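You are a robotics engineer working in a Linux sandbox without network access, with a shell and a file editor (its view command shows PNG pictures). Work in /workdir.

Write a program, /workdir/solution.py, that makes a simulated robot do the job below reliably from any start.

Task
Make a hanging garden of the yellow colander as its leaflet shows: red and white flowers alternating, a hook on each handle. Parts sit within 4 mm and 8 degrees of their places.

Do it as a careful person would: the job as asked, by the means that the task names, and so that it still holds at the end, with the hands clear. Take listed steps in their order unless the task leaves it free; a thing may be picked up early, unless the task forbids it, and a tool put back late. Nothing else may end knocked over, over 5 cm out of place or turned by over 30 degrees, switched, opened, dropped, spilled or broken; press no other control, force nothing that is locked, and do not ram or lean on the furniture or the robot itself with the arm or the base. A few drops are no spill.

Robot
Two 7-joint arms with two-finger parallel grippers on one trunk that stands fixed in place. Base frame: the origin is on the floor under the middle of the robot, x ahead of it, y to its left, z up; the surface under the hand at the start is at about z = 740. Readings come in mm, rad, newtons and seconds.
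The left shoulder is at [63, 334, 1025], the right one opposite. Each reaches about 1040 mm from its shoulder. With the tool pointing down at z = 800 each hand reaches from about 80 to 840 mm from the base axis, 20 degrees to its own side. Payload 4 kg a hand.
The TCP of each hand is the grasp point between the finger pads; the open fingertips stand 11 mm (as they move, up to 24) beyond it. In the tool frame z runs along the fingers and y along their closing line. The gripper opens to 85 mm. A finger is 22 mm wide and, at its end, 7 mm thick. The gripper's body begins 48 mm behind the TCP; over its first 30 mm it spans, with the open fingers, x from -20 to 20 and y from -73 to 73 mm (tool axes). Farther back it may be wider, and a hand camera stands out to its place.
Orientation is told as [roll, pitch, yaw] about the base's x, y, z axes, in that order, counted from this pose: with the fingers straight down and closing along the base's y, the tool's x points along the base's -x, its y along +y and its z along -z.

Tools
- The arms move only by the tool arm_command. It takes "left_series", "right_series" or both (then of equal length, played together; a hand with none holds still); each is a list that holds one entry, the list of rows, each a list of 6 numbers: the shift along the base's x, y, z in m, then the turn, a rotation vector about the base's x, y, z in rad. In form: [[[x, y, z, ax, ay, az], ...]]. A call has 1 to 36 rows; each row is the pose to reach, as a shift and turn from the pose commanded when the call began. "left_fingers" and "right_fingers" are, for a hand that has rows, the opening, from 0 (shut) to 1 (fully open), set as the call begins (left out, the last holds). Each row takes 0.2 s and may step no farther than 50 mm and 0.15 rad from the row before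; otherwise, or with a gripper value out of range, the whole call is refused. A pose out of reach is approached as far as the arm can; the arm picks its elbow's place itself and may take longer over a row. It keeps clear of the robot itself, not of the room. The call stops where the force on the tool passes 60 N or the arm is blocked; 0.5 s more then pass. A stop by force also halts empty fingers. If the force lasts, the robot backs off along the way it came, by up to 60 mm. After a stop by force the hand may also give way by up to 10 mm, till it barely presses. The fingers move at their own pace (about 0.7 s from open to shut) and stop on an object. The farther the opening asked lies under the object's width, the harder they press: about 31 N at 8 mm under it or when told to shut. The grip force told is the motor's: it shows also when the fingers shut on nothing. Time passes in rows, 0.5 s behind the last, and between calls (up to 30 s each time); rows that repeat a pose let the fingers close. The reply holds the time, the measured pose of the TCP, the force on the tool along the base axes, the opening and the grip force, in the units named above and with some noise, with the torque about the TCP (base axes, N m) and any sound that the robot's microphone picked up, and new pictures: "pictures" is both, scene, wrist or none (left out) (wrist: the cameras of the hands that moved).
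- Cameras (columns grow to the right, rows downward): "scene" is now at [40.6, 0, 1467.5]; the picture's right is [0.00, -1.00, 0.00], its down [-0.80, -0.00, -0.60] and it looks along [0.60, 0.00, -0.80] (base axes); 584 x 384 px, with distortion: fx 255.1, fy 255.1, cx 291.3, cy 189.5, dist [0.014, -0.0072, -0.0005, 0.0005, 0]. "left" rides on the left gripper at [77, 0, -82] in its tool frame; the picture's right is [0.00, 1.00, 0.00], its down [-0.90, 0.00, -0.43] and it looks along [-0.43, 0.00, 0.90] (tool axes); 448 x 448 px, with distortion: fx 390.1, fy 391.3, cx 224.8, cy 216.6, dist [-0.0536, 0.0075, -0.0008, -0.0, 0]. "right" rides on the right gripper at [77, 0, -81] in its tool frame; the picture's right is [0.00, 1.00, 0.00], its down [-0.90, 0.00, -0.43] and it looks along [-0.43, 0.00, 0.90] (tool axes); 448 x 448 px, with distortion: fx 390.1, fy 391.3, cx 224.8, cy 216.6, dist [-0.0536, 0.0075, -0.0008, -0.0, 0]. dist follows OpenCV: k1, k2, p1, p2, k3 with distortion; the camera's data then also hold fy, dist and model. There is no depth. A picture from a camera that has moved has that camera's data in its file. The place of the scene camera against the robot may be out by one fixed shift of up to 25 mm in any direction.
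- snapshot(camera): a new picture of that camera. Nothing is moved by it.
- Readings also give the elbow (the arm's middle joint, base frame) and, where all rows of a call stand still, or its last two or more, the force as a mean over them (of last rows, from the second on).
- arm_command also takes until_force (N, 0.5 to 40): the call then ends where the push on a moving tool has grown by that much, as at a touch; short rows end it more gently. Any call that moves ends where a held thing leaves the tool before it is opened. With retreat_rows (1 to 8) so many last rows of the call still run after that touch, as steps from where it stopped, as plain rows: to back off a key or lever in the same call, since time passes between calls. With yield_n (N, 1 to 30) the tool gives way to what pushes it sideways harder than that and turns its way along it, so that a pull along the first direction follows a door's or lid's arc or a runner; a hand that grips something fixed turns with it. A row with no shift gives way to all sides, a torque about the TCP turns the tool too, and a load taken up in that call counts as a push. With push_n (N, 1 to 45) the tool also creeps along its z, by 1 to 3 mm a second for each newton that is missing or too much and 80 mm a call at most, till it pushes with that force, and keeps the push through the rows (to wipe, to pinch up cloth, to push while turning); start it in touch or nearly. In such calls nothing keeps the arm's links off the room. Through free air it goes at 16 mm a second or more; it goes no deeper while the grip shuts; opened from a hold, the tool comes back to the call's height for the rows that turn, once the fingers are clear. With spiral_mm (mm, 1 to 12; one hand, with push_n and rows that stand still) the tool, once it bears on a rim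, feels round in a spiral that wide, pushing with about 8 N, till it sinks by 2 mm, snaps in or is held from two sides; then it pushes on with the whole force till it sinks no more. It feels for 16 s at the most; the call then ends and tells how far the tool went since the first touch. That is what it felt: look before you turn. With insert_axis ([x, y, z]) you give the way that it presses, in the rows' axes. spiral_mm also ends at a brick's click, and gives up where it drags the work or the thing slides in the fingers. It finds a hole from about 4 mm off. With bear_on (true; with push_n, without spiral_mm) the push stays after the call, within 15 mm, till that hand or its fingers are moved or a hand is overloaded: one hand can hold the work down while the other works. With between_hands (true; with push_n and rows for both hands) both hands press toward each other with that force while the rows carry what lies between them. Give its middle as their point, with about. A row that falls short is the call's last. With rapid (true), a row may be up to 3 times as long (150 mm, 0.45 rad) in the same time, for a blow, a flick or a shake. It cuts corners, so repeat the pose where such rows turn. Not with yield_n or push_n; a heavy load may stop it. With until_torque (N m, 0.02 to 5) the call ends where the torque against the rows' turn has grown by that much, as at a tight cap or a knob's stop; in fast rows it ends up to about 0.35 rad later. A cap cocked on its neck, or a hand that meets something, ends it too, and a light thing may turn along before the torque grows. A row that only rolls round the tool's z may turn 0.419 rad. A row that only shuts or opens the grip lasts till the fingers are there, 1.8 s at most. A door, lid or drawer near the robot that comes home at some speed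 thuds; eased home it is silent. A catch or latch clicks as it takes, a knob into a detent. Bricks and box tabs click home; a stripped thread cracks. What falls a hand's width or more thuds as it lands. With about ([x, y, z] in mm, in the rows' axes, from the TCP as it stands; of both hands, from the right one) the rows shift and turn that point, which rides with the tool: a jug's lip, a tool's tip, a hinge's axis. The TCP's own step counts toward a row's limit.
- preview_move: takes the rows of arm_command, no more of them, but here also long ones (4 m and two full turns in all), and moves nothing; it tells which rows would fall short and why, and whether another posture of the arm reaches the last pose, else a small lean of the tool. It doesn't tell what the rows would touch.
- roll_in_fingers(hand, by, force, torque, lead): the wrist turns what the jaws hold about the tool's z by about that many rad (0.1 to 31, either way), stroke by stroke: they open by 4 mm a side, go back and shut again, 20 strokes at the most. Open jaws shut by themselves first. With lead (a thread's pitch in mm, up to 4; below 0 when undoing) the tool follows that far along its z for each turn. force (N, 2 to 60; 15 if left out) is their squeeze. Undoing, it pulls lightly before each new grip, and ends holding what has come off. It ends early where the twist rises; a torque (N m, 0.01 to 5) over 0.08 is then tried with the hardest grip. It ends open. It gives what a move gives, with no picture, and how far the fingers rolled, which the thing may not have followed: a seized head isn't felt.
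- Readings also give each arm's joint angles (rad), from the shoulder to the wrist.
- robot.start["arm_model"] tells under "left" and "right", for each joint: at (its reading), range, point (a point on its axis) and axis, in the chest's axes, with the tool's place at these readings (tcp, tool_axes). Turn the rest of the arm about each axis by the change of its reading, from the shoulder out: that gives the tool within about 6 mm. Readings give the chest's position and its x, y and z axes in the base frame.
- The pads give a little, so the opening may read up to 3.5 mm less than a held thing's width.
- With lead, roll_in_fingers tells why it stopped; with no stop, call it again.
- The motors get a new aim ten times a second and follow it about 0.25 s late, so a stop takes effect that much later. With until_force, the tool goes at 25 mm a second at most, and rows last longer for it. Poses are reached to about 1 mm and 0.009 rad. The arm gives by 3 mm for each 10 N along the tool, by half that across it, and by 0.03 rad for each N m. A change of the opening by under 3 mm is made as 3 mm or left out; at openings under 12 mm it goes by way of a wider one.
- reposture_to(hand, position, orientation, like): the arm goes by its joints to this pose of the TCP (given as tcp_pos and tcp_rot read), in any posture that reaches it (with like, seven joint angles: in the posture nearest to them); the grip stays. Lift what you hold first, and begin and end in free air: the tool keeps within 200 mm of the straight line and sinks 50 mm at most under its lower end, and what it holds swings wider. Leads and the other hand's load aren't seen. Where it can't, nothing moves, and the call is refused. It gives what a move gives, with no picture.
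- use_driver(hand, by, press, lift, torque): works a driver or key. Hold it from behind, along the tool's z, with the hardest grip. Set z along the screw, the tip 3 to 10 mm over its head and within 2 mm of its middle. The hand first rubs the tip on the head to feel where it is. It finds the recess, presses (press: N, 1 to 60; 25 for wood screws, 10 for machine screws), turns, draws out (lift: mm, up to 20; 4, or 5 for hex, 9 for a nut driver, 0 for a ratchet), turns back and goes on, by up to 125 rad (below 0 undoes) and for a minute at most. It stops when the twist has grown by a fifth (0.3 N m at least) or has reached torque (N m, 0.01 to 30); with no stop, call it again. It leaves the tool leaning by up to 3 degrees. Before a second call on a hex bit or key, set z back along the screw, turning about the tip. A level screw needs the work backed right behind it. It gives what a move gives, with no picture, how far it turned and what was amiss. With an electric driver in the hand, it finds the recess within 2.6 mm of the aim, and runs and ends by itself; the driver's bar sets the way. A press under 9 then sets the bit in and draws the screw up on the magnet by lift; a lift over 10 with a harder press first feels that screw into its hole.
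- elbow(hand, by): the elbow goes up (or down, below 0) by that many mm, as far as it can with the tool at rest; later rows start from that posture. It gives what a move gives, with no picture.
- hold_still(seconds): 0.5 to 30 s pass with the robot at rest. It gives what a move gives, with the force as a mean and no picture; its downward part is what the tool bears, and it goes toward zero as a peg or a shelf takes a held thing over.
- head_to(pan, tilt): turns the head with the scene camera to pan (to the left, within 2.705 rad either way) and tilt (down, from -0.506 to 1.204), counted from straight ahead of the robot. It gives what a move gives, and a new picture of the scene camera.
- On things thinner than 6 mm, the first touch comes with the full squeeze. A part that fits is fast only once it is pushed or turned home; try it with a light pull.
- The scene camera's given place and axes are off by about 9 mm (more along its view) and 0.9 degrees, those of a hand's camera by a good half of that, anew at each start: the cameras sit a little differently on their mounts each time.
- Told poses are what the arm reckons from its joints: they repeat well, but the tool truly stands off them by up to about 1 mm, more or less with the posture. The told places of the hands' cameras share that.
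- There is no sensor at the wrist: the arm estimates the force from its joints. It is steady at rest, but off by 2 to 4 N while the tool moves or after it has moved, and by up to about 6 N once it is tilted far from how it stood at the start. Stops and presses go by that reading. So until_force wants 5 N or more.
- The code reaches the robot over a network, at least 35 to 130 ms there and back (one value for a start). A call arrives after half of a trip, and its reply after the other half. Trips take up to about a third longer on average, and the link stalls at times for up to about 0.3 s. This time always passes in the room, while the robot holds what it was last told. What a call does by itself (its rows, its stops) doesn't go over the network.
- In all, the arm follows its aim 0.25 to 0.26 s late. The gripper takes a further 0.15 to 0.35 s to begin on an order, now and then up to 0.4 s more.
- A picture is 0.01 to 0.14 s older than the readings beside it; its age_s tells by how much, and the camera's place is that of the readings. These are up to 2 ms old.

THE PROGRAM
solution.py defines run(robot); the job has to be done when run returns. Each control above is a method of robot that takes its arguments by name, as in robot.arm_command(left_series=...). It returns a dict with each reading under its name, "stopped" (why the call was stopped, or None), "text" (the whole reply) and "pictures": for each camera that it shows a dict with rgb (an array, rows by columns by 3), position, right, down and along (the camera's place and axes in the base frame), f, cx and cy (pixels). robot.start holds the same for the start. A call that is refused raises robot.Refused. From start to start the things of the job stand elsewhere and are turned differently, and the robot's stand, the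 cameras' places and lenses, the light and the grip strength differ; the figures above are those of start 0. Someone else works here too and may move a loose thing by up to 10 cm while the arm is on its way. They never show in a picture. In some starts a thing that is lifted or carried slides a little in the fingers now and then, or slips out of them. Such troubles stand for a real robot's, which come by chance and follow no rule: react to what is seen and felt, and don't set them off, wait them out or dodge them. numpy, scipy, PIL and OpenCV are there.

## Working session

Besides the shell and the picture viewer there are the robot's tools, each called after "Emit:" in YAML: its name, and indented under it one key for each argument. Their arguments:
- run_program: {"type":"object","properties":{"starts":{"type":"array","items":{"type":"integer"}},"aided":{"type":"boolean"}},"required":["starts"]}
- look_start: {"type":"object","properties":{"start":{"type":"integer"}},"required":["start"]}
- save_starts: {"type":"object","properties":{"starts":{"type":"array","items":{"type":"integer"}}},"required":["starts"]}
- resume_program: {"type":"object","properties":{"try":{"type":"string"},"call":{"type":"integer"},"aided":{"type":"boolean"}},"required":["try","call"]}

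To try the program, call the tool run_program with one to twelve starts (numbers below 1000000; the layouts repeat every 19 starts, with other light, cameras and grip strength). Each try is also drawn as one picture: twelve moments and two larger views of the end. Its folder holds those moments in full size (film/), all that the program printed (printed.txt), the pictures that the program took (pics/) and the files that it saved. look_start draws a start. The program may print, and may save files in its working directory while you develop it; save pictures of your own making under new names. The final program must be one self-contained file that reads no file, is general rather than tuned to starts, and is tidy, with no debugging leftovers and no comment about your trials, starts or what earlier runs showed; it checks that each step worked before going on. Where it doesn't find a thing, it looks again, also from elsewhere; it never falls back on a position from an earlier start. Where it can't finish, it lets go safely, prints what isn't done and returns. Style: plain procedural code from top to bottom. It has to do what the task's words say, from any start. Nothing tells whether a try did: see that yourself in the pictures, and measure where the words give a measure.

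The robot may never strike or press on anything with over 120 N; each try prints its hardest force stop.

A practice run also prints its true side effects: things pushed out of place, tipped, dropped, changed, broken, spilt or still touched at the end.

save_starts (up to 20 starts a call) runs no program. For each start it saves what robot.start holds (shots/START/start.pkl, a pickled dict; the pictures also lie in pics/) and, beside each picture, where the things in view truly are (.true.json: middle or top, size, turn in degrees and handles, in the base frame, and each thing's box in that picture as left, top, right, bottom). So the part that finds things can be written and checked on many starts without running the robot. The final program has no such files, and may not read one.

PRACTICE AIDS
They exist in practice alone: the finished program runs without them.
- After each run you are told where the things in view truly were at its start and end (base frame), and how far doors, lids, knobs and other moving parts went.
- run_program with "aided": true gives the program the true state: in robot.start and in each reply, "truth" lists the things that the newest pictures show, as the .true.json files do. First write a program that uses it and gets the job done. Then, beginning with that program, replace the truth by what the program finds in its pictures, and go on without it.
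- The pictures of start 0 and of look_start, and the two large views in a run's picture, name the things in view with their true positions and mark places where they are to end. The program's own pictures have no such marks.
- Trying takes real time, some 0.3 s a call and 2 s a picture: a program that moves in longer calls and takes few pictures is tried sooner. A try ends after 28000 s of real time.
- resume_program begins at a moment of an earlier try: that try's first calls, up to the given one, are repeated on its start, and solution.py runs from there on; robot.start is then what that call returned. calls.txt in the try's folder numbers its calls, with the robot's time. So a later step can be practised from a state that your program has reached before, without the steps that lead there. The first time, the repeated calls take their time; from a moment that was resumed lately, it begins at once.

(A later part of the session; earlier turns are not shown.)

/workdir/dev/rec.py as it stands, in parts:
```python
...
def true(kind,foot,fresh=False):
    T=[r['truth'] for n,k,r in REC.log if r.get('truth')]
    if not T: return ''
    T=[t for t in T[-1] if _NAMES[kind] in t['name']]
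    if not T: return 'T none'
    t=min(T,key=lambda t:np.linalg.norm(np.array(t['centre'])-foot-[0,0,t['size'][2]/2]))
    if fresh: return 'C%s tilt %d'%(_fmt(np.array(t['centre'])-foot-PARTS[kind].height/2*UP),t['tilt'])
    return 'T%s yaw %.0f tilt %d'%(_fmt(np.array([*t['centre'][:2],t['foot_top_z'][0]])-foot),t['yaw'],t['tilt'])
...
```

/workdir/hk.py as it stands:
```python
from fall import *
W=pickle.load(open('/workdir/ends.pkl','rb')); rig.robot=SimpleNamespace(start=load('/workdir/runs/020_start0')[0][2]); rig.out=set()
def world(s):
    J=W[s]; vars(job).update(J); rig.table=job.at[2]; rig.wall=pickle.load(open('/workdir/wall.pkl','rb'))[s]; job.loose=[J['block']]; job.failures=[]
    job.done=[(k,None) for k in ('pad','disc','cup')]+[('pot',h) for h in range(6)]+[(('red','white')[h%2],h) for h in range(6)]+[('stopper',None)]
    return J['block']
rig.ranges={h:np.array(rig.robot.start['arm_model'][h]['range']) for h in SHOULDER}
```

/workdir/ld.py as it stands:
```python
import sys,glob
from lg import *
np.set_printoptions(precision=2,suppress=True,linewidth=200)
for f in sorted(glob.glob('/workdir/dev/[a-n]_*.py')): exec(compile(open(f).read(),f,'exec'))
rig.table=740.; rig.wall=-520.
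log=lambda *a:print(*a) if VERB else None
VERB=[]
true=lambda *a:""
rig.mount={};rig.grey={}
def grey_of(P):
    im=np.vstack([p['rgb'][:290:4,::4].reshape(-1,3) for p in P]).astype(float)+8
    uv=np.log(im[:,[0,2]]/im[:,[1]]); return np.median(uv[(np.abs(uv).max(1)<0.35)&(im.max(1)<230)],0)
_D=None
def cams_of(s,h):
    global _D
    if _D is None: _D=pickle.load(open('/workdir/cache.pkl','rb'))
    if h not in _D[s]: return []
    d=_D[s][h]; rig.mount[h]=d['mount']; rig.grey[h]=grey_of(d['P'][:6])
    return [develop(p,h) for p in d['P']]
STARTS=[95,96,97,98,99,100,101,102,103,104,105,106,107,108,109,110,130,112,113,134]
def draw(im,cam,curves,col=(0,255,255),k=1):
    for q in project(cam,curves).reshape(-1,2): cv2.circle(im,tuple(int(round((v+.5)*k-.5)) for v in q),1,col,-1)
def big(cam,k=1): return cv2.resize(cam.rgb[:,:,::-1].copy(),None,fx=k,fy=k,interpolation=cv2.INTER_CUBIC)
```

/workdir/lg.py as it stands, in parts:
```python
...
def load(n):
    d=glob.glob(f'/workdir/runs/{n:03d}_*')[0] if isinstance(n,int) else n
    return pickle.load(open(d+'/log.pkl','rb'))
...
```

Emit:
run_program:
  starts: [62,63,64,65,66,67,68,69,70,71,72,74]

```text
start 62: the program ran to its end; ended at 1121 s after 689 calls; force stops 0; side effects: none; picture: runs/046_start62/film.png
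truly, at the start (base frame, mm): yellow colander middle [421.0, -19.0, 805.0], turned -3.0 degrees; blue cup stopper middle [681.0, 296.0, 756.0], turned -110.0 degrees; cork pot disc middle [504.0, 354.0, 751.0], turned 5.0 degrees; clay watering cup middle [624.0, 157.0, 780.0], turned 135.0 degrees; round drain pad middle [865.0, 214.0, 750.0], turned 43.0 degrees; white flower plug middle [647.0, -284.0, 788.0], turned -68.0 degrees; red flower plug middle [601.0, -387.0, 788.0], turned -35.0 degrees; little clay pot middle [519.0, -333.0, 767.0], turned -79.0 degrees; white flower plug middle [489.0, -439.0, 788.0], turned 178.0 degrees; little clay pot middle [913.0, -346.0, 767.0], turned 95.0 degrees; red flower plug middle [666.0, -495.0, 788.0], turned 70.0 degrees; little clay pot middle [601.0, -201.0, 767.0], turned -111.0 degrees; large steel hook middle [756.0, -259.0, 770.0], turned -86.0 degrees; little clay pot middle [747.0, -144.0, 767.0], turned -108.0 degrees; red flower plug middle [779.0, -477.0, 788.0], turned -54.0 degrees; little clay pot middle [420.0, -264.0, 767.0], turned -166.0 degrees
truly, at the end (base frame, mm): yellow colander middle [421.0, -19.0, 805.0], turned -3.0 degrees; blue cup stopper middle [422.0, -18.0, 911.0], turned -129.0 degrees; cork pot disc middle [421.0, -18.0, 875.0], turned -2.0 degrees; clay watering cup middle [421.0, -18.0, 864.0], turned 136.0 degrees; white flower plug middle [418.0, -95.0, 882.0], turned 1.0 degrees; red flower plug middle [485.0, -60.0, 882.0], turned 107.0 degrees; little clay pot middle [417.0, -96.0, 857.0], turned 31.0 degrees; white flower plug middle [356.0, 22.0, 882.0], turned 169.0 degrees; little clay pot middle [353.0, -55.0, 857.0], turned 15.0 degrees; red flower plug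 middle [353.0, -54.0, 882.0], turned 120.0 degrees; little clay pot middle [356.0, 22.0, 857.0], turned -130.0 degrees; large steel hook middle [284.0, -12.0, 845.0], turned 176.0 degrees; little clay pot middle [423.0, 58.0, 857.0], turned -158.0 degrees; red flower plug middle [423.0, 59.0, 882.0], turned 85.0 degrees; little clay pot middle [486.0, -60.0, 857.0], turned 133.0 degrees; little clay pot middle [489.0, 18.0, 857.0], turned 98.0 degrees
The hanging garden is finished.

start 63: the program ran to its end; ended at 1141 s after 721 calls; force stops 0; side effects: none; picture: runs/046_start63/film.png
truly, at the start (base frame, mm): yellow colander middle [481.0, 99.0, 805.0], turned 115.0 degrees; blue cup stopper middle [704.0, 38.0, 756.0], turned -156.0 degrees; cork pot disc middle [506.0, 450.0, 751.0], turned 100.0 degrees; clay watering cup middle [737.0, 135.0, 780.0], turned 52.0 degrees; round drain pad middle [713.0, 297.0, 750.0], turned 51.0 degrees; white flower plug middle [756.0, -451.0, 788.0], turned -115.0 degrees; red flower plug middle [391.0, -166.0, 788.0], turned 17.0 degrees; little clay pot middle [511.0, -139.0, 767.0], turned -18.0 degrees; white flower plug middle [440.0, -363.0, 788.0], turned 13.0 degrees; little clay pot middle [680.0, -137.0, 767.0], turned -63.0 degrees; red flower plug middle [551.0, -430.0, 788.0], turned 172.0 degrees; little clay pot middle [484.0, -281.0, 767.0], turned 154.0 degrees; large steel hook middle [733.0, -232.0, 770.0], turned -80.0 degrees; little clay pot middle [822.0, -234.0, 767.0], turned 90.0 degrees; red flower plug middle [744.0, -47.0, 788.0], turned -8.0 degrees; little clay pot middle [629.0, -357.0, 767.0], turned 82.0 degrees
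truly, at the end (base frame, mm): yellow colander middle [481.0, 99.0, 805.0], turned 115.0 degrees; blue cup stopper middle [482.0, 100.0, 911.0], turned -136.0 degrees; cork pot disc middle [481.0, 99.0, 875.0], turned 54.0 degrees; clay watering cup middle [481.0, 99.0, 864.0], turned 42.0 degrees; white flower plug middle [487.0, 177.0, 882.0], turned 25.0 degrees; red flower plug middle [474.0, 24.0, 882.0], turned 55.0 degrees; little clay pot middle [542.0, 55.0, 857.0], turned 83.0 degrees; white flower plug middle [543.0, 56.0, 882.0], turned 105.0 degrees; little clay pot middle [551.0, 132.0, 857.0], turned -22.0 degrees; red flower plug middle [551.0, 132.0, 882.0], turned -107.0 degrees; little clay pot middle [419.0, 143.0, 857.0], turned 115.0 degrees; little clay pot middle [488.0, 177.0, 857.0], turned 179.0 degrees; red flower plug middle [419.0, 143.0, 882.0], turned -47.0 degrees; little clay pot middle [411.0, 68.0, 857.0], turned 41.0 degrees; little clay pot middle [474.0, 23.0, 857.0], turned 24.0 degrees; white flower plug middle [411.0, 68.0, 882.0], turned 145.0 degrees
The hanging garden is finished.

start 64: the program ran to its end; ended at 1079 s after 666 calls; force stops 0; side effects: none; picture: runs/046_start64/film.png
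truly, at the start (base frame, mm): yellow colander middle [547.0, 55.0, 805.0], turned -93.0 degrees; cork pot disc middle [490.0, 434.0, 751.0], turned -114.0 degrees; clay watering cup middle [768.0, 336.0, 780.0], turned 55.0 degrees; round drain pad middle [819.0, 502.0, 750.0], turned -61.0 degrees; white flower plug middle [565.0, -351.0, 788.0], turned 18.0 degrees; red flower plug middle [388.0, -291.0, 788.0], turned -176.0 degrees; little clay pot middle [372.0, -155.0, 767.0], turned 156.0 degrees; white flower plug middle [665.0, -511.0, 788.0], turned -90.0 degrees; little clay pot middle [740.0, 22.0, 767.0], turned 65.0 degrees; red flower plug middle [627.0, -256.0, 788.0], turned -140.0 degrees; little clay pot middle [822.0, -319.0, 767.0], turned 43.0 degrees; large steel hook middle [731.0, -266.0, 770.0], turned -104.0 degrees; little clay pot middle [613.0, -162.0, 767.0], turned 91.0 degrees; red flower plug middle [407.0, -452.0, 788.0], turned 122.0 degrees; little clay pot middle [738.0, -147.0, 767.0], turned -103.0 degrees; little clay pot middle [528.0, -175.0, 767.0], turned 152.0 degrees
truly, at the end (base frame, mm): yellow colander middle [547.0, 55.0, 805.0], turned -93.0 degrees; blue cup stopper middle [548.0, 55.0, 911.0], turned -117.0 degrees; cork pot disc middle [548.0, 54.0, 875.0], turned -153.0 degrees; clay watering cup middle [548.0, 54.0, 864.0], turned 25.0 degrees; white flower plug middle [590.0, 119.0, 882.0], turned 26.0 degrees; red flower plug middle [508.0, -12.0, 882.0], turned -165.0 degrees; little clay pot middle [513.0, 122.0, 857.0], turned -103.0 degrees; white flower plug middle [585.0, -15.0, 882.0], turned 29.0 degrees; little clay pot middle [625.0, 50.0, 857.0], turned 55.0 degrees; red flower plug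 middle [512.0, 121.0, 882.0], turned -160.0 degrees; little clay pot middle [472.0, 57.0, 857.0], turned 82.0 degrees; large steel hook middle [541.0, -81.0, 845.0], turned -92.0 degrees; little clay pot middle [507.0, -12.0, 857.0], turned 71.0 degrees; red flower plug middle [626.0, 50.0, 882.0], turned 101.0 degrees; little clay pot middle [590.0, 119.0, 857.0], turned -13.0 degrees; little clay pot middle [584.0, -16.0, 857.0], turned -117.0 degrees
The hanging garden is finished.

start 65: the program ran to its end; ended at 1202 s after 724 calls; force stops 0; side effects: none; picture: runs/046_start65/film.png
truly, at the start (base frame, mm): yellow colander middle [565.0, 89.0, 805.0], turned -92.0 degrees; blue cup stopper middle [753.0, 276.0, 756.0], turned 129.0 degrees; cork pot disc middle [523.0, 411.0, 751.0], turned -21.0 degrees; clay watering cup middle [735.0, 355.0, 780.0], turned 94.0 degrees; round drain pad middle [758.0, 521.0, 750.0], turned -2.0 degrees; white flower plug middle [415.0, -329.0, 788.0], turned -79.0 degrees; red flower plug middle [812.0, -382.0, 788.0], turned 75.0 degrees; little clay pot middle [332.0, -206.0, 767.0], turned -112.0 degrees; white flower plug middle [683.0, -452.0, 788.0], turned -173.0 degrees; little clay pot middle [539.0, -229.0, 767.0], turned -173.0 degrees; red flower plug middle [639.0, -341.0, 788.0], turned -58.0 degrees; little clay pot middle [445.0, -140.0, 767.0], turned -162.0 degrees; large steel hook middle [733.0, -220.0, 770.0], turned -103.0 degrees; little clay pot middle [702.0, -109.0, 767.0], turned 78.0 degrees; red flower plug middle [893.0, -285.0, 788.0], turned -49.0 degrees; little clay pot middle [519.0, -312.0, 767.0], turned 169.0 degrees
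truly, at the end (base frame, mm): yellow colander middle [565.0, 89.0, 805.0], turned -92.0 degrees; blue cup stopper middle [565.0, 88.0, 911.0], turned 100.0 degrees; cork pot disc middle [564.0, 89.0, 875.0], turned -32.0 degrees; clay watering cup middle [565.0, 89.0, 864.0], turned 64.0 degrees; white flower plug middle [487.0, 91.0, 882.0], turned -80.0 degrees; red flower plug middle [643.0, 86.0, 882.0], turned 135.0 degrees; little clay pot middle [525.0, 23.0, 857.0], turned -2.0 degrees; white flower plug middle [606.0, 155.0, 882.0], turned -145.0 degrees; little clay pot middle [602.0, 20.0, 857.0], turned -53.0 degrees; red flower plug middle [529.0, 158.0, 882.0], turned -79.0 degrees; little clay pot middle [487.0, 92.0, 857.0], turned -170.0 degrees; large steel hook middle [560.0, -48.0, 845.0], turned -93.0 degrees; little clay pot middle [606.0, 155.0, 857.0], turned 158.0 degrees; red flower plug middle [525.0, 23.0, 882.0], turned 13.0 degrees; little clay pot middle [529.0, 158.0, 857.0], turned -91.0 degrees; little clay pot middle [642.0, 86.0, 857.0], turned -149.0 degrees
The hanging garden is finished.

start 66: the program ran to its end; ended at 1080 s after 663 calls; force stops 0; side effects: none; picture: runs/046_start66/film.png
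truly, at the start (base frame, mm): yellow colander middle [510.0, -134.0, 805.0], turned 165.0 degrees; blue cup stopper middle [884.0, 152.0, 756.0], turned 153.0 degrees; cork pot disc middle [478.0, 232.0, 751.0], turned -65.0 degrees; clay watering cup middle [828.0, 326.0, 780.0], turned -173.0 degrees; round drain pad middle [707.0, 273.0, 750.0], turned -86.0 degrees; white flower plug middle [694.0, -576.0, 788.0], turned -95.0 degrees; red flower plug middle [497.0, -471.0, 788.0], turned -44.0 degrees; little clay pot middle [837.0, -508.0, 767.0], turned -78.0 degrees; white flower plug middle [592.0, -560.0, 788.0], turned -80.0 degrees; little clay pot middle [639.0, -341.0, 767.0], turned 96.0 degrees; red flower plug middle [416.0, -600.0, 788.0], turned -135.0 degrees; little clay pot middle [387.0, -356.0, 767.0], turned 15.0 degrees; large steel hook middle [734.0, -361.0, 770.0], turned -94.0 degrees; little clay pot middle [726.0, -685.0, 767.0], turned -120.0 degrees; red flower plug middle [689.0, -503.0, 788.0], turned -87.0 degrees; little clay pot middle [607.0, -433.0, 767.0], turned 42.0 degrees
truly, at the end (base frame, mm): yellow colander middle [510.0, -134.0, 805.0], turned 165.0 degrees; blue cup stopper middle [511.0, -133.0, 911.0], turned 114.0 degrees; cork pot disc middle [511.0, -134.0, 875.0], turned -75.0 degrees; clay watering cup middle [510.0, -133.0, 864.0], turned 130.0 degrees; white flower plug middle [492.0, -207.0, 882.0], turned 35.0 degrees; red flower plug middle [530.0, -58.0, 882.0], turned 97.0 degrees; little clay pot middle [491.0, -207.0, 857.0], turned 41.0 degrees; white flower plug middle [456.0, -80.0, 882.0], turned -90.0 degrees; little clay pot middle [435.0, -153.0, 857.0], turned 57.0 degrees; red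 flower plug middle [565.0, -188.0, 882.0], turned 24.0 degrees; little clay pot middle [456.0, -79.0, 857.0], turned -15.0 degrees; large steel hook middle [379.0, -99.0, 845.0], turned 165.0 degrees; little clay pot middle [530.0, -59.0, 857.0], turned 0.0 degrees; red flower plug middle [436.0, -153.0, 882.0], turned -49.0 degrees; little clay pot middle [586.0, -113.0, 857.0], turned 72.0 degrees; little clay pot middle [565.0, -188.0, 857.0], turned 106.0 degrees
The hanging garden is finished.

start 67: the program ran to its end; ended at 1131 s after 682 calls; force stops 0; side effects: none; picture: runs/046_start67/film.png
truly, at the start (base frame, mm): yellow colander middle [525.0, -61.0, 805.0], turned -180.0 degrees; blue cup stopper middle [462.0, 189.0, 756.0], turned -86.0 degrees; cork pot disc middle [811.0, 294.0, 751.0], turned 81.0 degrees; clay watering cup middle [558.0, 404.0, 780.0], turned -52.0 degrees; round drain pad middle [729.0, 50.0, 750.0], turned -70.0 degrees; white flower plug middle [665.0, -608.0, 788.0], turned 140.0 degrees; red flower plug middle [481.0, -244.0, 788.0], turned 99.0 degrees; little clay pot middle [516.0, -629.0, 767.0], turned 93.0 degrees; white flower plug middle [331.0, -315.0, 788.0], turned 147.0 degrees; little clay pot middle [591.0, -236.0, 767.0], turned -113.0 degrees; red flower plug middle [631.0, -400.0, 788.0], turned -105.0 degrees; little clay pot middle [461.0, -510.0, 767.0], turned 141.0 degrees; large steel hook middle [734.0, -283.0, 770.0], turned -103.0 degrees; little clay pot middle [545.0, -374.0, 767.0], turned 66.0 degrees; red flower plug middle [758.0, -542.0, 788.0], turned -103.0 degrees; little clay pot middle [754.0, -626.0, 767.0], turned 1.0 degrees
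truly, at the end (base frame, mm): yellow colander middle [525.0, -61.0, 805.0], turned -180.0 degrees; blue cup stopper middle [526.0, -62.0, 911.0], turned -107.0 degrees; cork pot disc middle [525.0, -61.0, 875.0], turned 60.0 degrees; clay watering cup middle [526.0, -62.0, 864.0], turned -150.0 degrees; white flower plug middle [593.0, -101.0, 882.0], turned 103.0 degrees; red flower plug middle [458.0, -23.0, 882.0], turned 62.0 degrees; little clay pot middle [593.0, -101.0, 857.0], turned 72.0 degrees; white flower plug middle [461.0, -101.0, 882.0], turned 99.0 degrees; little clay pot middle [459.0, -22.0, 857.0], turned 130.0 degrees; red flower plug middle [527.0, -139.0, 882.0], turned -26.0 degrees; little clay pot middle [526.0, 15.0, 857.0], turned -88.0 degrees; large steel hook middle [388.0, -62.0, 845.0], turned 180.0 degrees; little clay pot middle [526.0, -139.0, 857.0], turned 155.0 degrees; red flower plug middle [594.0, -23.0, 882.0], turned -45.0 degrees; little clay pot middle [460.0, -100.0, 857.0], turned 50.0 degrees; little clay pot middle [593.0, -22.0, 857.0], turned -39.0 degrees
The hanging garden is finished.

start 68: the program ran to its end; ended at 1216 s after 717 calls; force stops 0; side effects: none; picture: runs/046_start68/film.png
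truly, at the start (base frame, mm): yellow colander middle [473.0, 114.0, 805.0], turned 175.0 degrees; blue cup stopper middle [759.0, 601.0, 756.0], turned 86.0 degrees; cork pot disc middle [479.0, 402.0, 751.0], turned -12.0 degrees; clay watering cup middle [761.0, 430.0, 780.0], turned -130.0 degrees; round drain pad middle [689.0, 318.0, 750.0], turned 138.0 degrees; white flower plug middle [837.0, -352.0, 788.0], turned 145.0 degrees; red flower plug middle [480.0, -493.0, 788.0], turned -23.0 degrees; little clay pot middle [428.0, -321.0, 767.0], turned 98.0 degrees; white flower plug middle [723.0, -293.0, 788.0], turned 68.0 degrees; little clay pot middle [544.0, -97.0, 767.0], turned -66.0 degrees; red flower plug middle [588.0, -449.0, 788.0], turned -2.0 degrees; little clay pot middle [375.0, -73.0, 767.0], turned -28.0 degrees; large steel hook middle [696.0, -123.0, 770.0], turned -82.0 degrees; little clay pot middle [566.0, -354.0, 767.0], turned 106.0 degrees; red flower plug middle [533.0, -255.0, 788.0], turned -66.0 degrees; little clay pot middle [811.0, -246.0, 767.0], turned -128.0 degrees
truly, at the end (base frame, mm): yellow colander middle [473.0, 114.0, 805.0], turned 175.0 degrees; blue cup stopper middle [473.0, 115.0, 911.0], turned 36.0 degrees; cork pot disc middle [474.0, 114.0, 875.0], turned -65.0 degrees; clay watering cup middle [473.0, 115.0, 864.0], turned -171.0 degrees; white flower plug middle [544.0, 148.0, 882.0], turned -145.0 degrees; red flower plug middle [536.0, 71.0, 882.0], turned 117.0 degrees; little clay pot middle [412.0, 158.0, 857.0], turned 78.0 degrees; white flower plug middle [412.0, 157.0, 882.0], turned 49.0 degrees; little clay pot middle [544.0, 147.0, 857.0], turned -16.0 degrees; red flower plug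 middle [403.0, 81.0, 882.0], turned 65.0 degrees; little clay pot middle [537.0, 70.0, 857.0], turned -67.0 degrees; large steel hook middle [338.0, 126.0, 845.0], turned 175.0 degrees; little clay pot middle [403.0, 82.0, 857.0], turned 176.0 degrees; red flower plug middle [480.0, 192.0, 882.0], turned 55.0 degrees; little clay pot middle [468.0, 39.0, 857.0], turned -59.0 degrees; little clay pot middle [480.0, 192.0, 857.0], turned 104.0 degrees
The hanging garden is finished.

start 69: the program ran to its end; ended at 1516 s after 890 calls; force stops 0; side effects: none; picture: runs/046_start69/film.png
truly, at the start (base frame, mm): yellow colander middle [544.0, -33.0, 805.0], turned -90.0 degrees; blue cup stopper middle [754.0, 174.0, 756.0], turned 9.0 degrees; cork pot disc middle [432.0, 281.0, 751.0], turned 174.0 degrees; clay watering cup middle [735.0, 409.0, 780.0], turned 178.0 degrees; round drain pad middle [753.0, 290.0, 750.0], turned -14.0 degrees; white flower plug middle [889.0, -385.0, 788.0], turned 39.0 degrees; red flower plug middle [393.0, -401.0, 788.0], turned -24.0 degrees; little clay pot middle [370.0, -549.0, 767.0], turned -58.0 degrees; white flower plug middle [482.0, -504.0, 788.0], turned 152.0 degrees; little clay pot middle [669.0, -483.0, 767.0], turned 143.0 degrees; red flower plug middle [718.0, -186.0, 788.0], turned 77.0 degrees; little clay pot middle [455.0, -294.0, 767.0], turned -134.0 degrees; large steel hook middle [759.0, -408.0, 770.0], turned -92.0 degrees; little clay pot middle [651.0, -302.0, 767.0], turned -91.0 degrees; red flower plug middle [680.0, -619.0, 788.0], turned 52.0 degrees; little clay pot middle [486.0, -613.0, 767.0], turned 175.0 degrees
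truly, at the end (base frame, mm): yellow colander middle [545.0, -34.0, 805.0], turned -90.0 degrees; blue cup stopper middle [547.0, -34.0, 911.0], turned 57.0 degrees; cork pot disc middle [546.0, -33.0, 875.0], turned 151.0 degrees; clay watering cup middle [548.0, -33.0, 864.0], turned 133.0 degrees; white flower plug middle [470.0, -34.0, 882.0], turned 28.0 degrees; red flower plug middle [508.0, -103.0, 882.0], turned -134.0 degrees; little clay pot middle [624.0, -33.0, 857.0], turned -27.0 degrees; white flower plug middle [585.0, 33.0, 882.0], turned -169.0 degrees; little clay pot middle [509.0, -102.0, 857.0], turned -176.0 degrees; red flower plug middle [624.0, -34.0, 882.0], turned 25.0 degrees; little clay pot middle [507.0, 32.0, 857.0], turned 167.0 degrees; large steel hook middle [543.0, 103.0, 845.0], turned 90.0 degrees; little clay pot middle [584.0, 33.0, 857.0], turned -36.0 degrees; red flower plug middle [508.0, 31.0, 882.0], turned 42.0 degrees; little clay pot middle [586.0, -101.0, 857.0], turned -33.0 degrees; little clay pot middle [470.0, -35.0, 857.0], turned -111.0 degrees
The hanging garden is finished.

start 70: the program ran to its end; ended at 1479 s after 851 calls; force stops 0; side effects: none; picture: runs/046_start70/film.png
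truly, at the start (base frame, mm): yellow colander middle [588.0, -22.0, 805.0], turned -77.0 degrees; blue cup stopper middle [843.0, 270.0, 756.0], turned -118.0 degrees; cork pot disc middle [557.0, 298.0, 751.0], turned 89.0 degrees; clay watering cup middle [743.0, 300.0, 780.0], turned -100.0 degrees; round drain pad middle [784.0, 440.0, 750.0], turned -36.0 degrees; white flower plug middle [782.0, -516.0, 788.0], turned -173.0 degrees; red flower plug middle [847.0, -342.0, 788.0], turned 18.0 degrees; little clay pot middle [522.0, -541.0, 767.0], turned 171.0 degrees; white flower plug middle [416.0, -455.0, 788.0], turned 146.0 degrees; little clay pot middle [560.0, -292.0, 767.0], turned -91.0 degrees; red flower plug middle [521.0, -411.0, 788.0], turned -25.0 degrees; little clay pot middle [395.0, -338.0, 767.0], turned -99.0 degrees; large steel hook middle [762.0, -318.0, 770.0], turned -90.0 degrees; little clay pot middle [703.0, -234.0, 767.0], turned 174.0 degrees; red flower plug middle [630.0, -373.0, 788.0], turned -88.0 degrees; little clay pot middle [601.0, -527.0, 767.0], turned -90.0 degrees
truly, at the end (base frame, mm): yellow colander middle [588.0, -22.0, 805.0], turned -77.0 degrees; blue cup stopper middle [589.0, -21.0, 911.0], turned -160.0 degrees; cork pot disc middle [589.0, -21.0, 875.0], turned 103.0 degrees; clay watering cup middle [589.0, -22.0, 864.0], turned -161.0 degrees; white flower plug middle [642.0, -77.0, 882.0], turned -85.0 degrees; red flower plug middle [665.0, -3.0, 882.0], turned 26.0 degrees; little clay pot middle [642.0, -77.0, 857.0], turned 131.0 degrees; white flower plug middle [611.0, 53.0, 882.0], turned -85.0 degrees; little clay pot middle [611.0, 53.0, 857.0], turned -1.0 degrees; red flower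 plug middle [567.0, -95.0, 882.0], turned 156.0 degrees; little clay pot middle [567.0, -95.0, 857.0], turned -45.0 degrees; large steel hook middle [622.0, -155.0, 845.0], turned -76.0 degrees; little clay pot middle [535.0, 36.0, 857.0], turned 124.0 degrees; red flower plug middle [535.0, 35.0, 882.0], turned -118.0 degrees; little clay pot middle [665.0, -3.0, 857.0], turned -51.0 degrees; little clay pot middle [512.0, -39.0, 857.0], turned -14.0 degrees
The hanging garden is finished.

start 71: the program ran to its end; ended at 1222 s after 756 calls; force stops 0; side effects: none; picture: runs/046_start71/film.png
truly, at the start (base frame, mm): yellow colander middle [547.0, 21.0, 805.0], turned 157.0 degrees; blue cup stopper middle [746.0, 313.0, 756.0], turned 39.0 degrees; cork pot disc middle [450.0, 348.0, 751.0], turned 105.0 degrees; clay watering cup middle [717.0, 398.0, 780.0], turned 44.0 degrees; round drain pad middle [920.0, 374.0, 750.0], turned -57.0 degrees; white flower plug middle [585.0, -509.0, 788.0], turned -178.0 degrees; red flower plug middle [502.0, -313.0, 788.0], turned -80.0 degrees; little clay pot middle [397.0, -322.0, 767.0], turned 147.0 degrees; white flower plug middle [636.0, -296.0, 788.0], turned -141.0 degrees; little clay pot middle [830.0, -476.0, 767.0], turned -12.0 degrees; red flower plug middle [924.0, -330.0, 788.0], turned -39.0 degrees; little clay pot middle [493.0, -197.0, 767.0], turned -102.0 degrees; large steel hook middle [769.0, -281.0, 770.0], turned -96.0 degrees; little clay pot middle [684.0, -214.0, 767.0], turned -88.0 degrees; red flower plug middle [494.0, -462.0, 788.0], turned 28.0 degrees; little clay pot middle [383.0, -427.0, 767.0], turned -97.0 degrees
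truly, at the end (base frame, mm): yellow colander middle [547.0, 21.0, 805.0], turned 157.0 degrees; blue cup stopper middle [547.0, 21.0, 911.0], turned 10.0 degrees; cork pot disc middle [547.0, 21.0, 875.0], turned 37.0 degrees; clay watering cup middle [547.0, 21.0, 864.0], turned 5.0 degrees; white flower plug middle [624.0, 31.0, 882.0], turned -109.0 degrees; red flower plug middle [577.0, 93.0, 882.0], turned 31.0 degrees; little clay pot middle [593.0, -40.0, 857.0], turned -104.0 degrees; white flower plug middle [518.0, -49.0, 882.0], turned -91.0 degrees; little clay pot middle [625.0, 31.0, 857.0], turned 9.0 degrees; red flower plug middle [470.0, 13.0, 882.0], turned -32.0 degrees; little clay pot middle [576.0, 93.0, 857.0], turned -21.0 degrees; large steel hook middle [422.0, 74.0, 845.0], turned 155.0 degrees; little clay pot middle [517.0, -49.0, 857.0], turned -67.0 degrees; red flower plug middle [594.0, -39.0, 882.0], turned 157.0 degrees; little clay pot middle [501.0, 82.0, 857.0], turned -112.0 degrees; little clay pot middle [470.0, 12.0, 857.0], turned -127.0 degrees
The hanging garden is finished.

start 72: the program ran to its end; ended at 1343 s after 804 calls; force stops 0; side effects: none; picture: runs/046_start72/film.png
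truly, at the start (base frame, mm): yellow colander middle [528.0, -11.0, 805.0], turned -178.0 degrees; blue cup stopper middle [647.0, 284.0, 756.0], turned -152.0 degrees; cork pot disc middle [432.0, 315.0, 751.0], turned 65.0 degrees; clay watering cup middle [741.0, 301.0, 780.0], turned -18.0 degrees; round drain pad middle [771.0, 440.0, 750.0], turned 166.0 degrees; white flower plug middle [849.0, -383.0, 788.0], turned -64.0 degrees; red flower plug middle [391.0, -256.0, 788.0], turned -177.0 degrees; little clay pot middle [546.0, -338.0, 767.0], turned -111.0 degrees; white flower plug middle [306.0, -242.0, 788.0], turned -157.0 degrees; little clay pot middle [551.0, -193.0, 767.0], turned -67.0 degrees; red flower plug middle [601.0, -520.0, 788.0], turned -28.0 degrees; little clay pot middle [630.0, -384.0, 767.0], turned -1.0 degrees; large steel hook middle [783.0, -320.0, 770.0], turned -93.0 degrees; little clay pot middle [542.0, -423.0, 767.0], turned 86.0 degrees; red flower plug middle [650.0, -248.0, 788.0], turned -145.0 degrees; little clay pot middle [313.0, -440.0, 767.0], turned -116.0 degrees
truly, at the end (base frame, mm): yellow colander middle [528.0, -11.0, 805.0], turned -178.0 degrees; blue cup stopper middle [528.0, -10.0, 911.0], turned -164.0 degrees; cork pot disc middle [528.0, -12.0, 875.0], turned 62.0 degrees; clay watering cup middle [527.0, -11.0, 864.0], turned -34.0 degrees; white flower plug middle [525.0, 66.0, 882.0], turned 55.0 degrees; red flower plug middle [531.0, -89.0, 882.0], turned -82.0 degrees; little clay pot middle [531.0, -90.0, 857.0], turned -20.0 degrees; white flower plug middle [463.0, -53.0, 882.0], turned 123.0 degrees; little clay pot middle [596.0, -47.0, 857.0], turned -163.0 degrees; red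 flower plug middle [595.0, 30.0, 882.0], turned 21.0 degrees; little clay pot middle [524.0, 66.0, 857.0], turned 119.0 degrees; large steel hook middle [390.0, -16.0, 845.0], turned 2.0 degrees; little clay pot middle [460.0, 24.0, 857.0], turned 117.0 degrees; red flower plug middle [460.0, 25.0, 882.0], turned -166.0 degrees; little clay pot middle [464.0, -52.0, 857.0], turned 24.0 degrees; little clay pot middle [594.0, 30.0, 857.0], turned 1.0 degrees
The hanging garden is finished.

start 74: the program ran to its end; ended at 1071 s after 651 calls; force stops 0; side effects: none; picture: runs/046_start74/film.png
truly, at the start (base frame, mm): yellow colander middle [439.0, -29.0, 805.0], turned 178.0 degrees; blue cup stopper middle [697.0, 15.0, 756.0], turned -13.0 degrees; cork pot disc middle [514.0, 320.0, 751.0], turned 124.0 degrees; clay watering cup middle [815.0, 321.0, 780.0], turned 21.0 degrees; round drain pad middle [824.0, 414.0, 750.0], turned 39.0 degrees; white flower plug middle [833.0, -498.0, 788.0], turned 7.0 degrees; red flower plug middle [403.0, -467.0, 788.0], turned -116.0 degrees; little clay pot middle [551.0, -230.0, 767.0], turned -66.0 degrees; white flower plug middle [479.0, -538.0, 788.0], turned 170.0 degrees; little clay pot middle [561.0, -421.0, 767.0], turned -22.0 degrees; red flower plug middle [646.0, -445.0, 788.0], turned -155.0 degrees; little clay pot middle [451.0, -223.0, 767.0], turned -2.0 degrees; large steel hook middle [763.0, -307.0, 770.0], turned -101.0 degrees; little clay pot middle [888.0, -334.0, 767.0], turned -33.0 degrees; red flower plug middle [432.0, -363.0, 788.0], turned -68.0 degrees; little clay pot middle [644.0, -84.0, 767.0], turned -71.0 degrees
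truly, at the end (base frame, mm): yellow colander middle [439.0, -29.0, 805.0], turned 178.0 degrees; blue cup stopper middle [441.0, -30.0, 911.0], turned -2.0 degrees; cork pot disc middle [439.0, -29.0, 875.0], turned 58.0 degrees; clay watering cup middle [440.0, -29.0, 864.0], turned -19.0 degrees; white flower plug middle [508.0, 8.0, 882.0], turned 45.0 degrees; red flower plug middle [504.0, -71.0, 882.0], turned 32.0 degrees; little clay pot middle [441.0, 48.0, 857.0], turned 35.0 degrees; white flower plug middle [374.0, 13.0, 882.0], turned 178.0 degrees; little clay pot middle [507.0, 8.0, 857.0], turned 17.0 degrees; red flower plug middle [441.0, 49.0, 882.0], turned -14.0 degrees; little clay pot middle [374.0, 12.0, 857.0], turned -62.0 degrees; large steel hook middle [304.0, -24.0, 845.0], turned 177.0 degrees; little clay pot middle [437.0, -106.0, 857.0], turned 18.0 degrees; red flower plug middle [372.0, -65.0, 882.0], turned -40.0 degrees; little clay pot middle [372.0, -66.0, 857.0], turned -131.0 degrees; little clay pot middle [505.0, -71.0, 857.0], turned 116.0 degrees
The hanging garden is finished.
```

```bash
cd /workdir; for d in runs/046_start*; do echo "== $d"; grep -E 'LOST|FETCH|ASIDE|lying|upturned|hand over|BLOCKED|REFUSED|STOPPED EARLY|hung|stray|^[0-9]+ hook ' $d/log.txt | cut -c1-130; done; grep -c 'hand over' runs/037_start*/log.txt | tr '\n' ' '
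```

```text
== runs/046_start62
105   LOST pad 41.70
568 hook 0 right 0.00 [15.5 0.0 21.0] 906.60
622   hung [-0.0 -0.6 0.0] 0.53 
627 hook 1 right -0.00 [-15.5 0.0 21.0] 1012.80
679   hung [0.0 1.2 0.0] 0.31 
684   hung [-0.0 -1.0 0.0] 0.60 
686   hung [-0.0 0.5 0.0] 0.51 
== runs/046_start63
402   LOST white 43.50
419   looked (right, 595.32, -285.04, 0.08, 0.44) ((white, [439.5 -362.9], 0.70), (lying white, [631.1 -327.0], 0.60))
502 lying white 1 [631.1 -327.0] right [303.0 0.0] -0.35 1.03 24.00 18.12 762.90
586 hook 0 right -0.00 [-15.5 0.0 21.0] 897.80
638   hung [0.0 -0.9 0.0] 0.17 
645   hung [-0.0 -1.8 0.0] 0.55 
652 hook 1 right 0.00 [15.5 0.0 21.0] 1015.30
704   hung [-0.0 1.2 0.0] 0.60 
712   hung [-0.0 -2.3 0.0] 0.48 
718   hung [-0.0 0.7 0.0] 0.53 
== runs/046_start64
536 hook 0 right 0.30 [-15.5 0.0 21.0] 834.60
590   hung [-0.0 1.0 0.0] 0.67 
597 hook 1 right 0.00 [15.5 0.0 21.0] 948.00
649   hung [0.0 -0.9 0.0] 0.58 
657   hung [-0.0 0.6 0.0] 0.62 
663   hung [0.0 -0.7 0.0] 0.65 
== runs/046_start65
542 hook 0 right 0.40 [-15.5 0.0 21.0] 842.60
575 hand over 2.14 0.00 [15.5 0.0 21.0] ([400.0 354.8 1036.7], 1.57, -1.34) ([400.0 286.4 1002.5], -1.57, -1.30)
643   hung [-0.0 0.7 0.0] 0.69 
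650 hook 1 right 0.00 [15.5 0.0 21.0] 1068.90
706   hung [-0.0 -1.4 0.0] 0.54 
715   hung [0.0 0.7 0.0] 0.65 
721   hung [-0.0 -0.9 0.0] 0.70 
== runs/046_start66
546 hook 0 right 0.00 [15.5 0.0 21.0] 863.70
597   hung [0.0 0.0 0.0] 0.59 
602 hook 1 right -0.00 [-15.5 0.0 21.0] 969.20
653   hung [0.0 0.0 0.0] 0.31 
658   hung [0.0 0.4 0.0] 0.52 
660   hung [0.0 0.9 0.0] 0.49 
== runs/046_start67
307 ASIDE ((kind, red), (at, [758.6 -543.2 739.7]), (yaw, 0.65), (score, 0.73)) 25.54 ((merit, 50.27), (take_merit, 25.33), (hand,
560 hook 0 right 0.10 [-15.5 0.0 21.0] 911.20
614   hung [0.0 0.0 0.0] 0.42 
619 hook 1 right 0.00 [15.5 0.0 21.0] 1020.00
672   hung [0.0 0.0 0.0] 0.58 
677   hung [0.0 0.9 0.0] 0.65 
679   hung [0.0 0.4 0.0] 0.55 
== runs/046_start68
475   LOST red 44.40
492   looked (right, 430, -330, 0, 0.44) ((lying red, [496.4 -98.8], 0.43))
492 lying red 0 [496.4 -98.8] left [254.0 0.0] -0.35 1.03 23.86 17.98 800.10
586 hook 0 right 0.00 [15.5 0.0 21.0] 965.20
640   hung [-0.0 -0.4 0.0] 0.47 
649 hook 1 right 0.20 [-15.5 0.0 21.0] 1088.70
704   hung [0.0 -1.2 0.0] 0.43 
712   hung [0.0 -1.0 0.0] 0.64 
714   hung [0.0 0.5 0.0] 0.53 
== runs/046_start69
210   LOST pot 45.60
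226   looked (right, 670.66, -483.25, -0.25, 0.44) ((pot, [371.0 -550.8], 0.61), (pot, [559.5 -239.2], 0.78), (pot, [485.2 -613.9]
334 FETCH pot ((merit, 1.44), (hand, right), (pose, ([714.5 -514.3 775.6], 0.35, 0.00)), (opening, 85.00), (width, 68.34))
354   looked (right, 630.00, -290.00, 0.07, 0.44) ((lying pot, [629.1 -316.4], 0.61))
354 lying pot 2 [629.1 -316.4] right [271.0 0.0] -0.25 1.07 22.86 17.34 583.00
391 REFUSED right ([499.4 -113.0 1001.3], 1.05, 0.85) (0.27, 0.27, 0.19, 2.10, -0.39, -0.08, 0.29) [0.0 0.3 0.0 2.1 -1.3 0.7 2.0] 
616   LOST red 44.00
633   looked (right, 392.42, -401.89, -0.21, 0.44) ((lying red, [350.3 -359.3], 0.54))
633 lying red 2 [350.3 -359.3] right [132.0 0.0] -0.05 1.33 21.20 15.32 1026.00
713   LOST stopper 7.20
759 hook 0 right -0.00 [-15.5 0.0 21.0] 1271.00
812   hung [0.0 0.3 0.0] 0.43 
819 hook 1 right -0.10 [15.5 0.0 21.0] 1385.00
872   hung [-0.0 -1.0 0.0] 0.44 
880   hung [-0.0 -1.4 0.0] 0.53 
886   hung [0.0 0.0 0.0] 0.61 
== runs/046_start70
112   LOST pad 41.10
387 REFUSED right ([505.5 -40.3 1002.4], 0.17, 0.60) (0.03, 0.18, -0.01, 2.01, -0.61, 1.23, 2.17) [0.8 0.3 0.0 1.9 0.6 0.6 -1.1] i
415   LOST red 42.80
430   looked (right, 521.55, -408.71, -0.17, 0.44) ((red, [847.6 -339.6], 0.69), (lying red, [569.2 -408.7], 0.59), (red, [631.0 -
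542 lying red 2 [569.2 -408.7] right [276.0 0.0] -0.35 1.03 23.37 17.49 906.40
660 REFUSED right ([140.4 105.7 1031.9], 0.00, 0.98) (1.70, -0.16, -0.09, 2.19, 0.63, 1.33, -2.02) [2.0 0.5 0.0 1.7 0.9 1.5 -2.3] 
661 REFUSED right ([87.3 332.3 1009.3], 0.00, 1.30) (1.72, 0.05, -0.17, 2.09, 0.72, 1.36, -2.17) [2.0 1.3 0.0 0.4 1.2 1.9 -1.8] it
668 hook 0 right -0.00 [-15.5 0.0 21.0] 1129.20
700 hand over 2.15 0.00 [15.5 0.0 21.0] ([480.0 250.0 1062.5], -1.57, 1.59) ([480.0 179.1 1093.7], 1.57, 1.50)
769   hung [0.0 0.0 0.0] 0.51 
776 hook 1 right 0.00 [15.5 0.0 21.0] 1341.20
831   hung [-0.0 -1.0 0.0] 0.54 
839   hung [-0.0 0.4 0.0] 0.48 
845   hung [0.0 -1.2 0.0] 0.52 
== runs/046_start71
101   LOST pad 41.50
578 hook 0 right 0.00 [15.5 0.0 21.0] 886.20
629   hung [0.0 0.0 0.0] 0.58 
634 hook 1 right 0.10 [-15.5 0.0 21.0] 989.90
665 hand over 2.14 0.20 [-15.5 0.0 21.0] ([480.0 293.3 991.0], 1.57, -1.49) ([480.0 223.3 1023.1], 1.57, 1.50)
735   hung [0.0 0.0 0.0] 0.50 
747   hung [-0.0 -0.4 0.0] 0.56 
753   hung [0.0 0.0 0.0] 0.51 
== runs/046_start72
102   LOST pad 41.30
583 hook 0 right 1.30 [0.0 0.0 17.7] 909.20
613 hand over 0.52 0.30 [-15.5 0.0 21.0] ([491.2 -160.6 1063.4], -0.17, 0.26) ([476.5 -177.7 1007.6], -1.75, -1.80)
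624 REFUSED right ([476.5 -177.7 1007.6], -1.75, -1.80) (-0.27, 0.40, -0.02, 1.97, -1.06, 1.18, -0.85) [-0.4 1.0 0.0 2.0 -1.4 1.8 
640 REFUSED right ([464.2 -244.2 1039.8], -1.75, -0.10) (-0.42, 0.36, 0.01, 1.88, -0.93, 1.36, -0.89) [0.1 0.2 0.0 1.6 -0.1 1.3 -1
680   hung [-0.0 0.7 0.0] 0.47 
688 hook 1 right 1.30 [0.0 0.0 17.7] 1118.80
719 hand over 0.46 0.00 [15.5 0.0 21.0] ([411.9 -159.4 1061.1], 3.14, -0.07) ([399.5 -178.7 1005.6], -1.57, -1.80)
730 REFUSED right ([399.5 -178.7 1005.6], -1.57, -1.80) (-0.27, 0.35, 0.03, 2.07, -0.95, 1.30, -0.71) [-0.4 1.0 0.0 2.1 -1.2 1.8 -
746 REFUSED right ([399.3 -246.6 1040.0], -1.57, -0.10) (-0.48, 0.34, -0.02, 1.93, -0.82, 1.47, -0.76) [0.2 0.1 0.0 1.8 -0.1 1.2 -
786   hung [-0.0 -1.6 0.0] 0.55 
795   hung [-0.0 0.7 0.0] 0.66 
797   hung [0.0 -0.7 0.0] 0.70 
== runs/046_start74
529 hook 0 right 0.00 [15.5 0.0 21.0] 849.90
583   hung [0.0 0.7 0.0] 0.44 
588 hook 1 right -0.00 [-15.5 0.0 21.0] 959.10
641   hung [-0.0 -1.4 0.0] 0.26 
646   hung [0.0 0.4 0.0] 0.53 
648   hung [0.0 0.0 0.0] 0.59 
runs/037_start49/log.txt:1 runs/037_start50/log.txt:0 runs/037_start51/log.txt:0 runs/037_start52/log.txt:1 runs/037_start53/log.txt:2 runs/037_start55/log.txt:0 runs/037_start56/log.txt:0 runs/037_start57/log.txt:0 runs/037_start58/log.txt:0 runs/037_start59/log.txt:0 runs/037_start60/log.txt:1 runs/037_start61/log.txt:1 
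```

```bash
cd /workdir; ls start0 start0/pics; ls shots | tr '\n' ' '; python - <<E
import json,glob
f=sorted(glob.glob('shots/0/pics/*scene*.true.json'))
print(f)
d=json.load(open(f[0]))
print(type(d), d.keys() if isinstance(d,dict) else len(d))
T=d if isinstance(d,list) else [v for v in d.values() if isinstance(v,list)][0]
for t in T:
    if 'hook' in t['name'] or 'colander' in t['name']: print(t)
E
```

```text
start0:
pics

start0/pics:
000_left.json
000_left.png
000_right.json
000_right.png
000_scene.json
000_scene.png
0 1 10 11 12 13 14 15 16 17 18 19 2 20 3 35 38 4 5 54 6 7 8 9 ['shots/0/pics/000_scene.true.json']
<class 'dict'> dict_keys(['time_s', 'things'])
{'name': 'yellow colander', 'centre': [560.0, 19.0, 805.0], 'size': [286.0, 243.0, 131.0], 'yaw': -88.0, 'tilt': 0, 'foot_top_z': [740.0, 871.0], 'box': [240, 147, 332, 215]}
{'name': 'large steel hook', 'centre': [748.0, -278.0, 770.0], 'size': [24.0, 4.0, 54.0], 'yaw': -72.0, 'tilt': 3, 'foot_top_z': [743.0, 797.0]}
```

View /workdir/runs/046_start72/film.png

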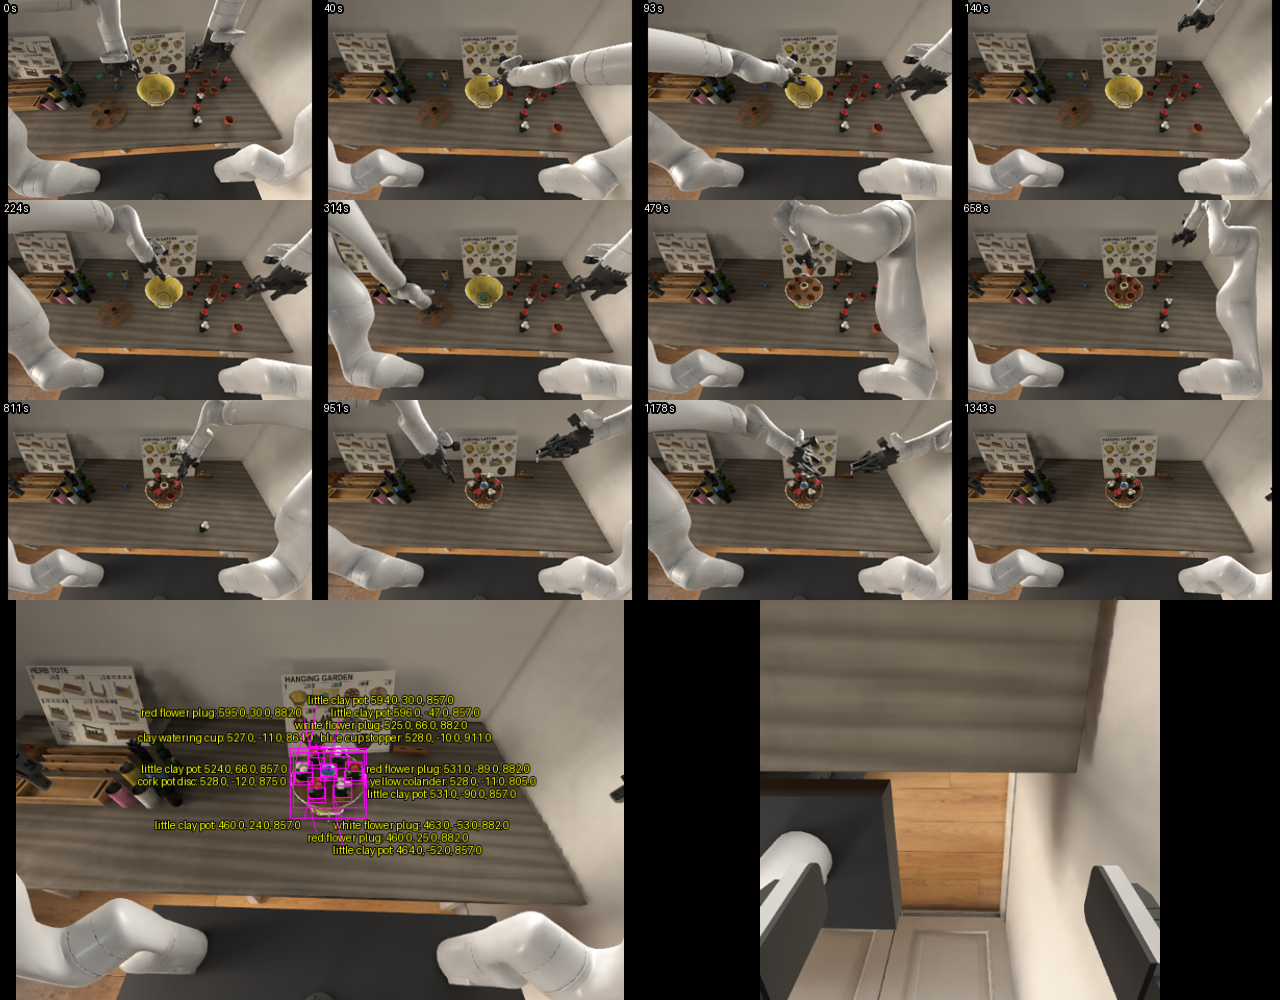

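```bash
cd /workdir; cat tk.py | head -40; sed -n 1,40p fall.py
```

```text
import time,hk
from hk import *
import ld
for s in (map(int,sys.argv[1:]) if sys.argv[1:] else range(19)):
    b=job.block=world(s); y=b.yaw%np.pi; t=time.time()
    hooks=[SimpleNamespace(at=b.at+al*level(y)+45*UP,axes=turn(y),floor=rig.table+27) for al in (32.5,-32.5)]
    def show():
        a,l=plan_showing(); return 'show y%+d f%.1f g%d'%((a[0]+tool_axes(*a[1:])@job.load.foot-job.at)[1],l[1],apart(l[0]+380*level(l[1]),job.at))
    for side in (0,1):
      try:
        h,hand,g=plan_hook(hooks,side); hooks=[x for x in hooks if x is not h]
        o=[(hand,g.width,float(round(g.lean,1)))]
        job.load=SimpleNamespace(hand=hand,**vars(g)); o.append(show())
        while hanging_merits(job.load.hand,[job.load],side)[0]<3 and len(o)<6:
            g,_=plan_meeting(side); job.load=SimpleNamespace(hand=OTHER[job.load.hand],**vars(g)); o.append((job.load.hand,float(round(g.lean,1)))); o.append(show())
        print(s,side,o,hanging_merits(job.load.hand,[job.load],side).round(),round(time.time()-t,1))
      except RuntimeError as e: print(s,side,o,e)
from ld import *
import re,pickle,os
def cam_at(L,S,i):
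    r=L[i][2]; h,p=list(r['pictures'].items())[0]
    st=S[i][1]; rig.mount=st['mount']; rig.grey=st['grey']; rig.table=st['table']
    return develop(p,h)
def run_of(d):
    L=load(d); S,J=pickle.load(open(d+'/states.pkl','rb')); return L,S,J
def fallen(ds):
    out=[]
    for d in ds:
        L,S,J=run_of(d)
        for l in open(d+'/log.txt'):
            m=re.match(r'(\d+) pic (\S+) \((.*?)\) (\S+) (\S+)',l)
            if m: out.append(SimpleNamespace(d=d[-2:],i=int(m[1]),kind=m[2],c=np.array(m[3].split(','),float),yaw=float(m[4]),tilt=int(m[5]),cam=cam_at(L,S,int(m[1])),truth=L[int(m[1])][2]['truth'],table=rig.table))
    return out
def crop(cam,c,half=65,size=300):
    q=project(cam,c); h=int(390*half/np.linalg.norm(c-cam.at))
    return cv2.resize(cv2.getRectSubPix(big(cam),(2*h,2*h),tuple(map(float,q))),(size,size),interpolation=cv2.INTER_CUBIC)
def reading_at(L,i):
    while 'left_tcp_rot' not in L[i][2]: i-=1
    rig.reading=L[i][2]
```

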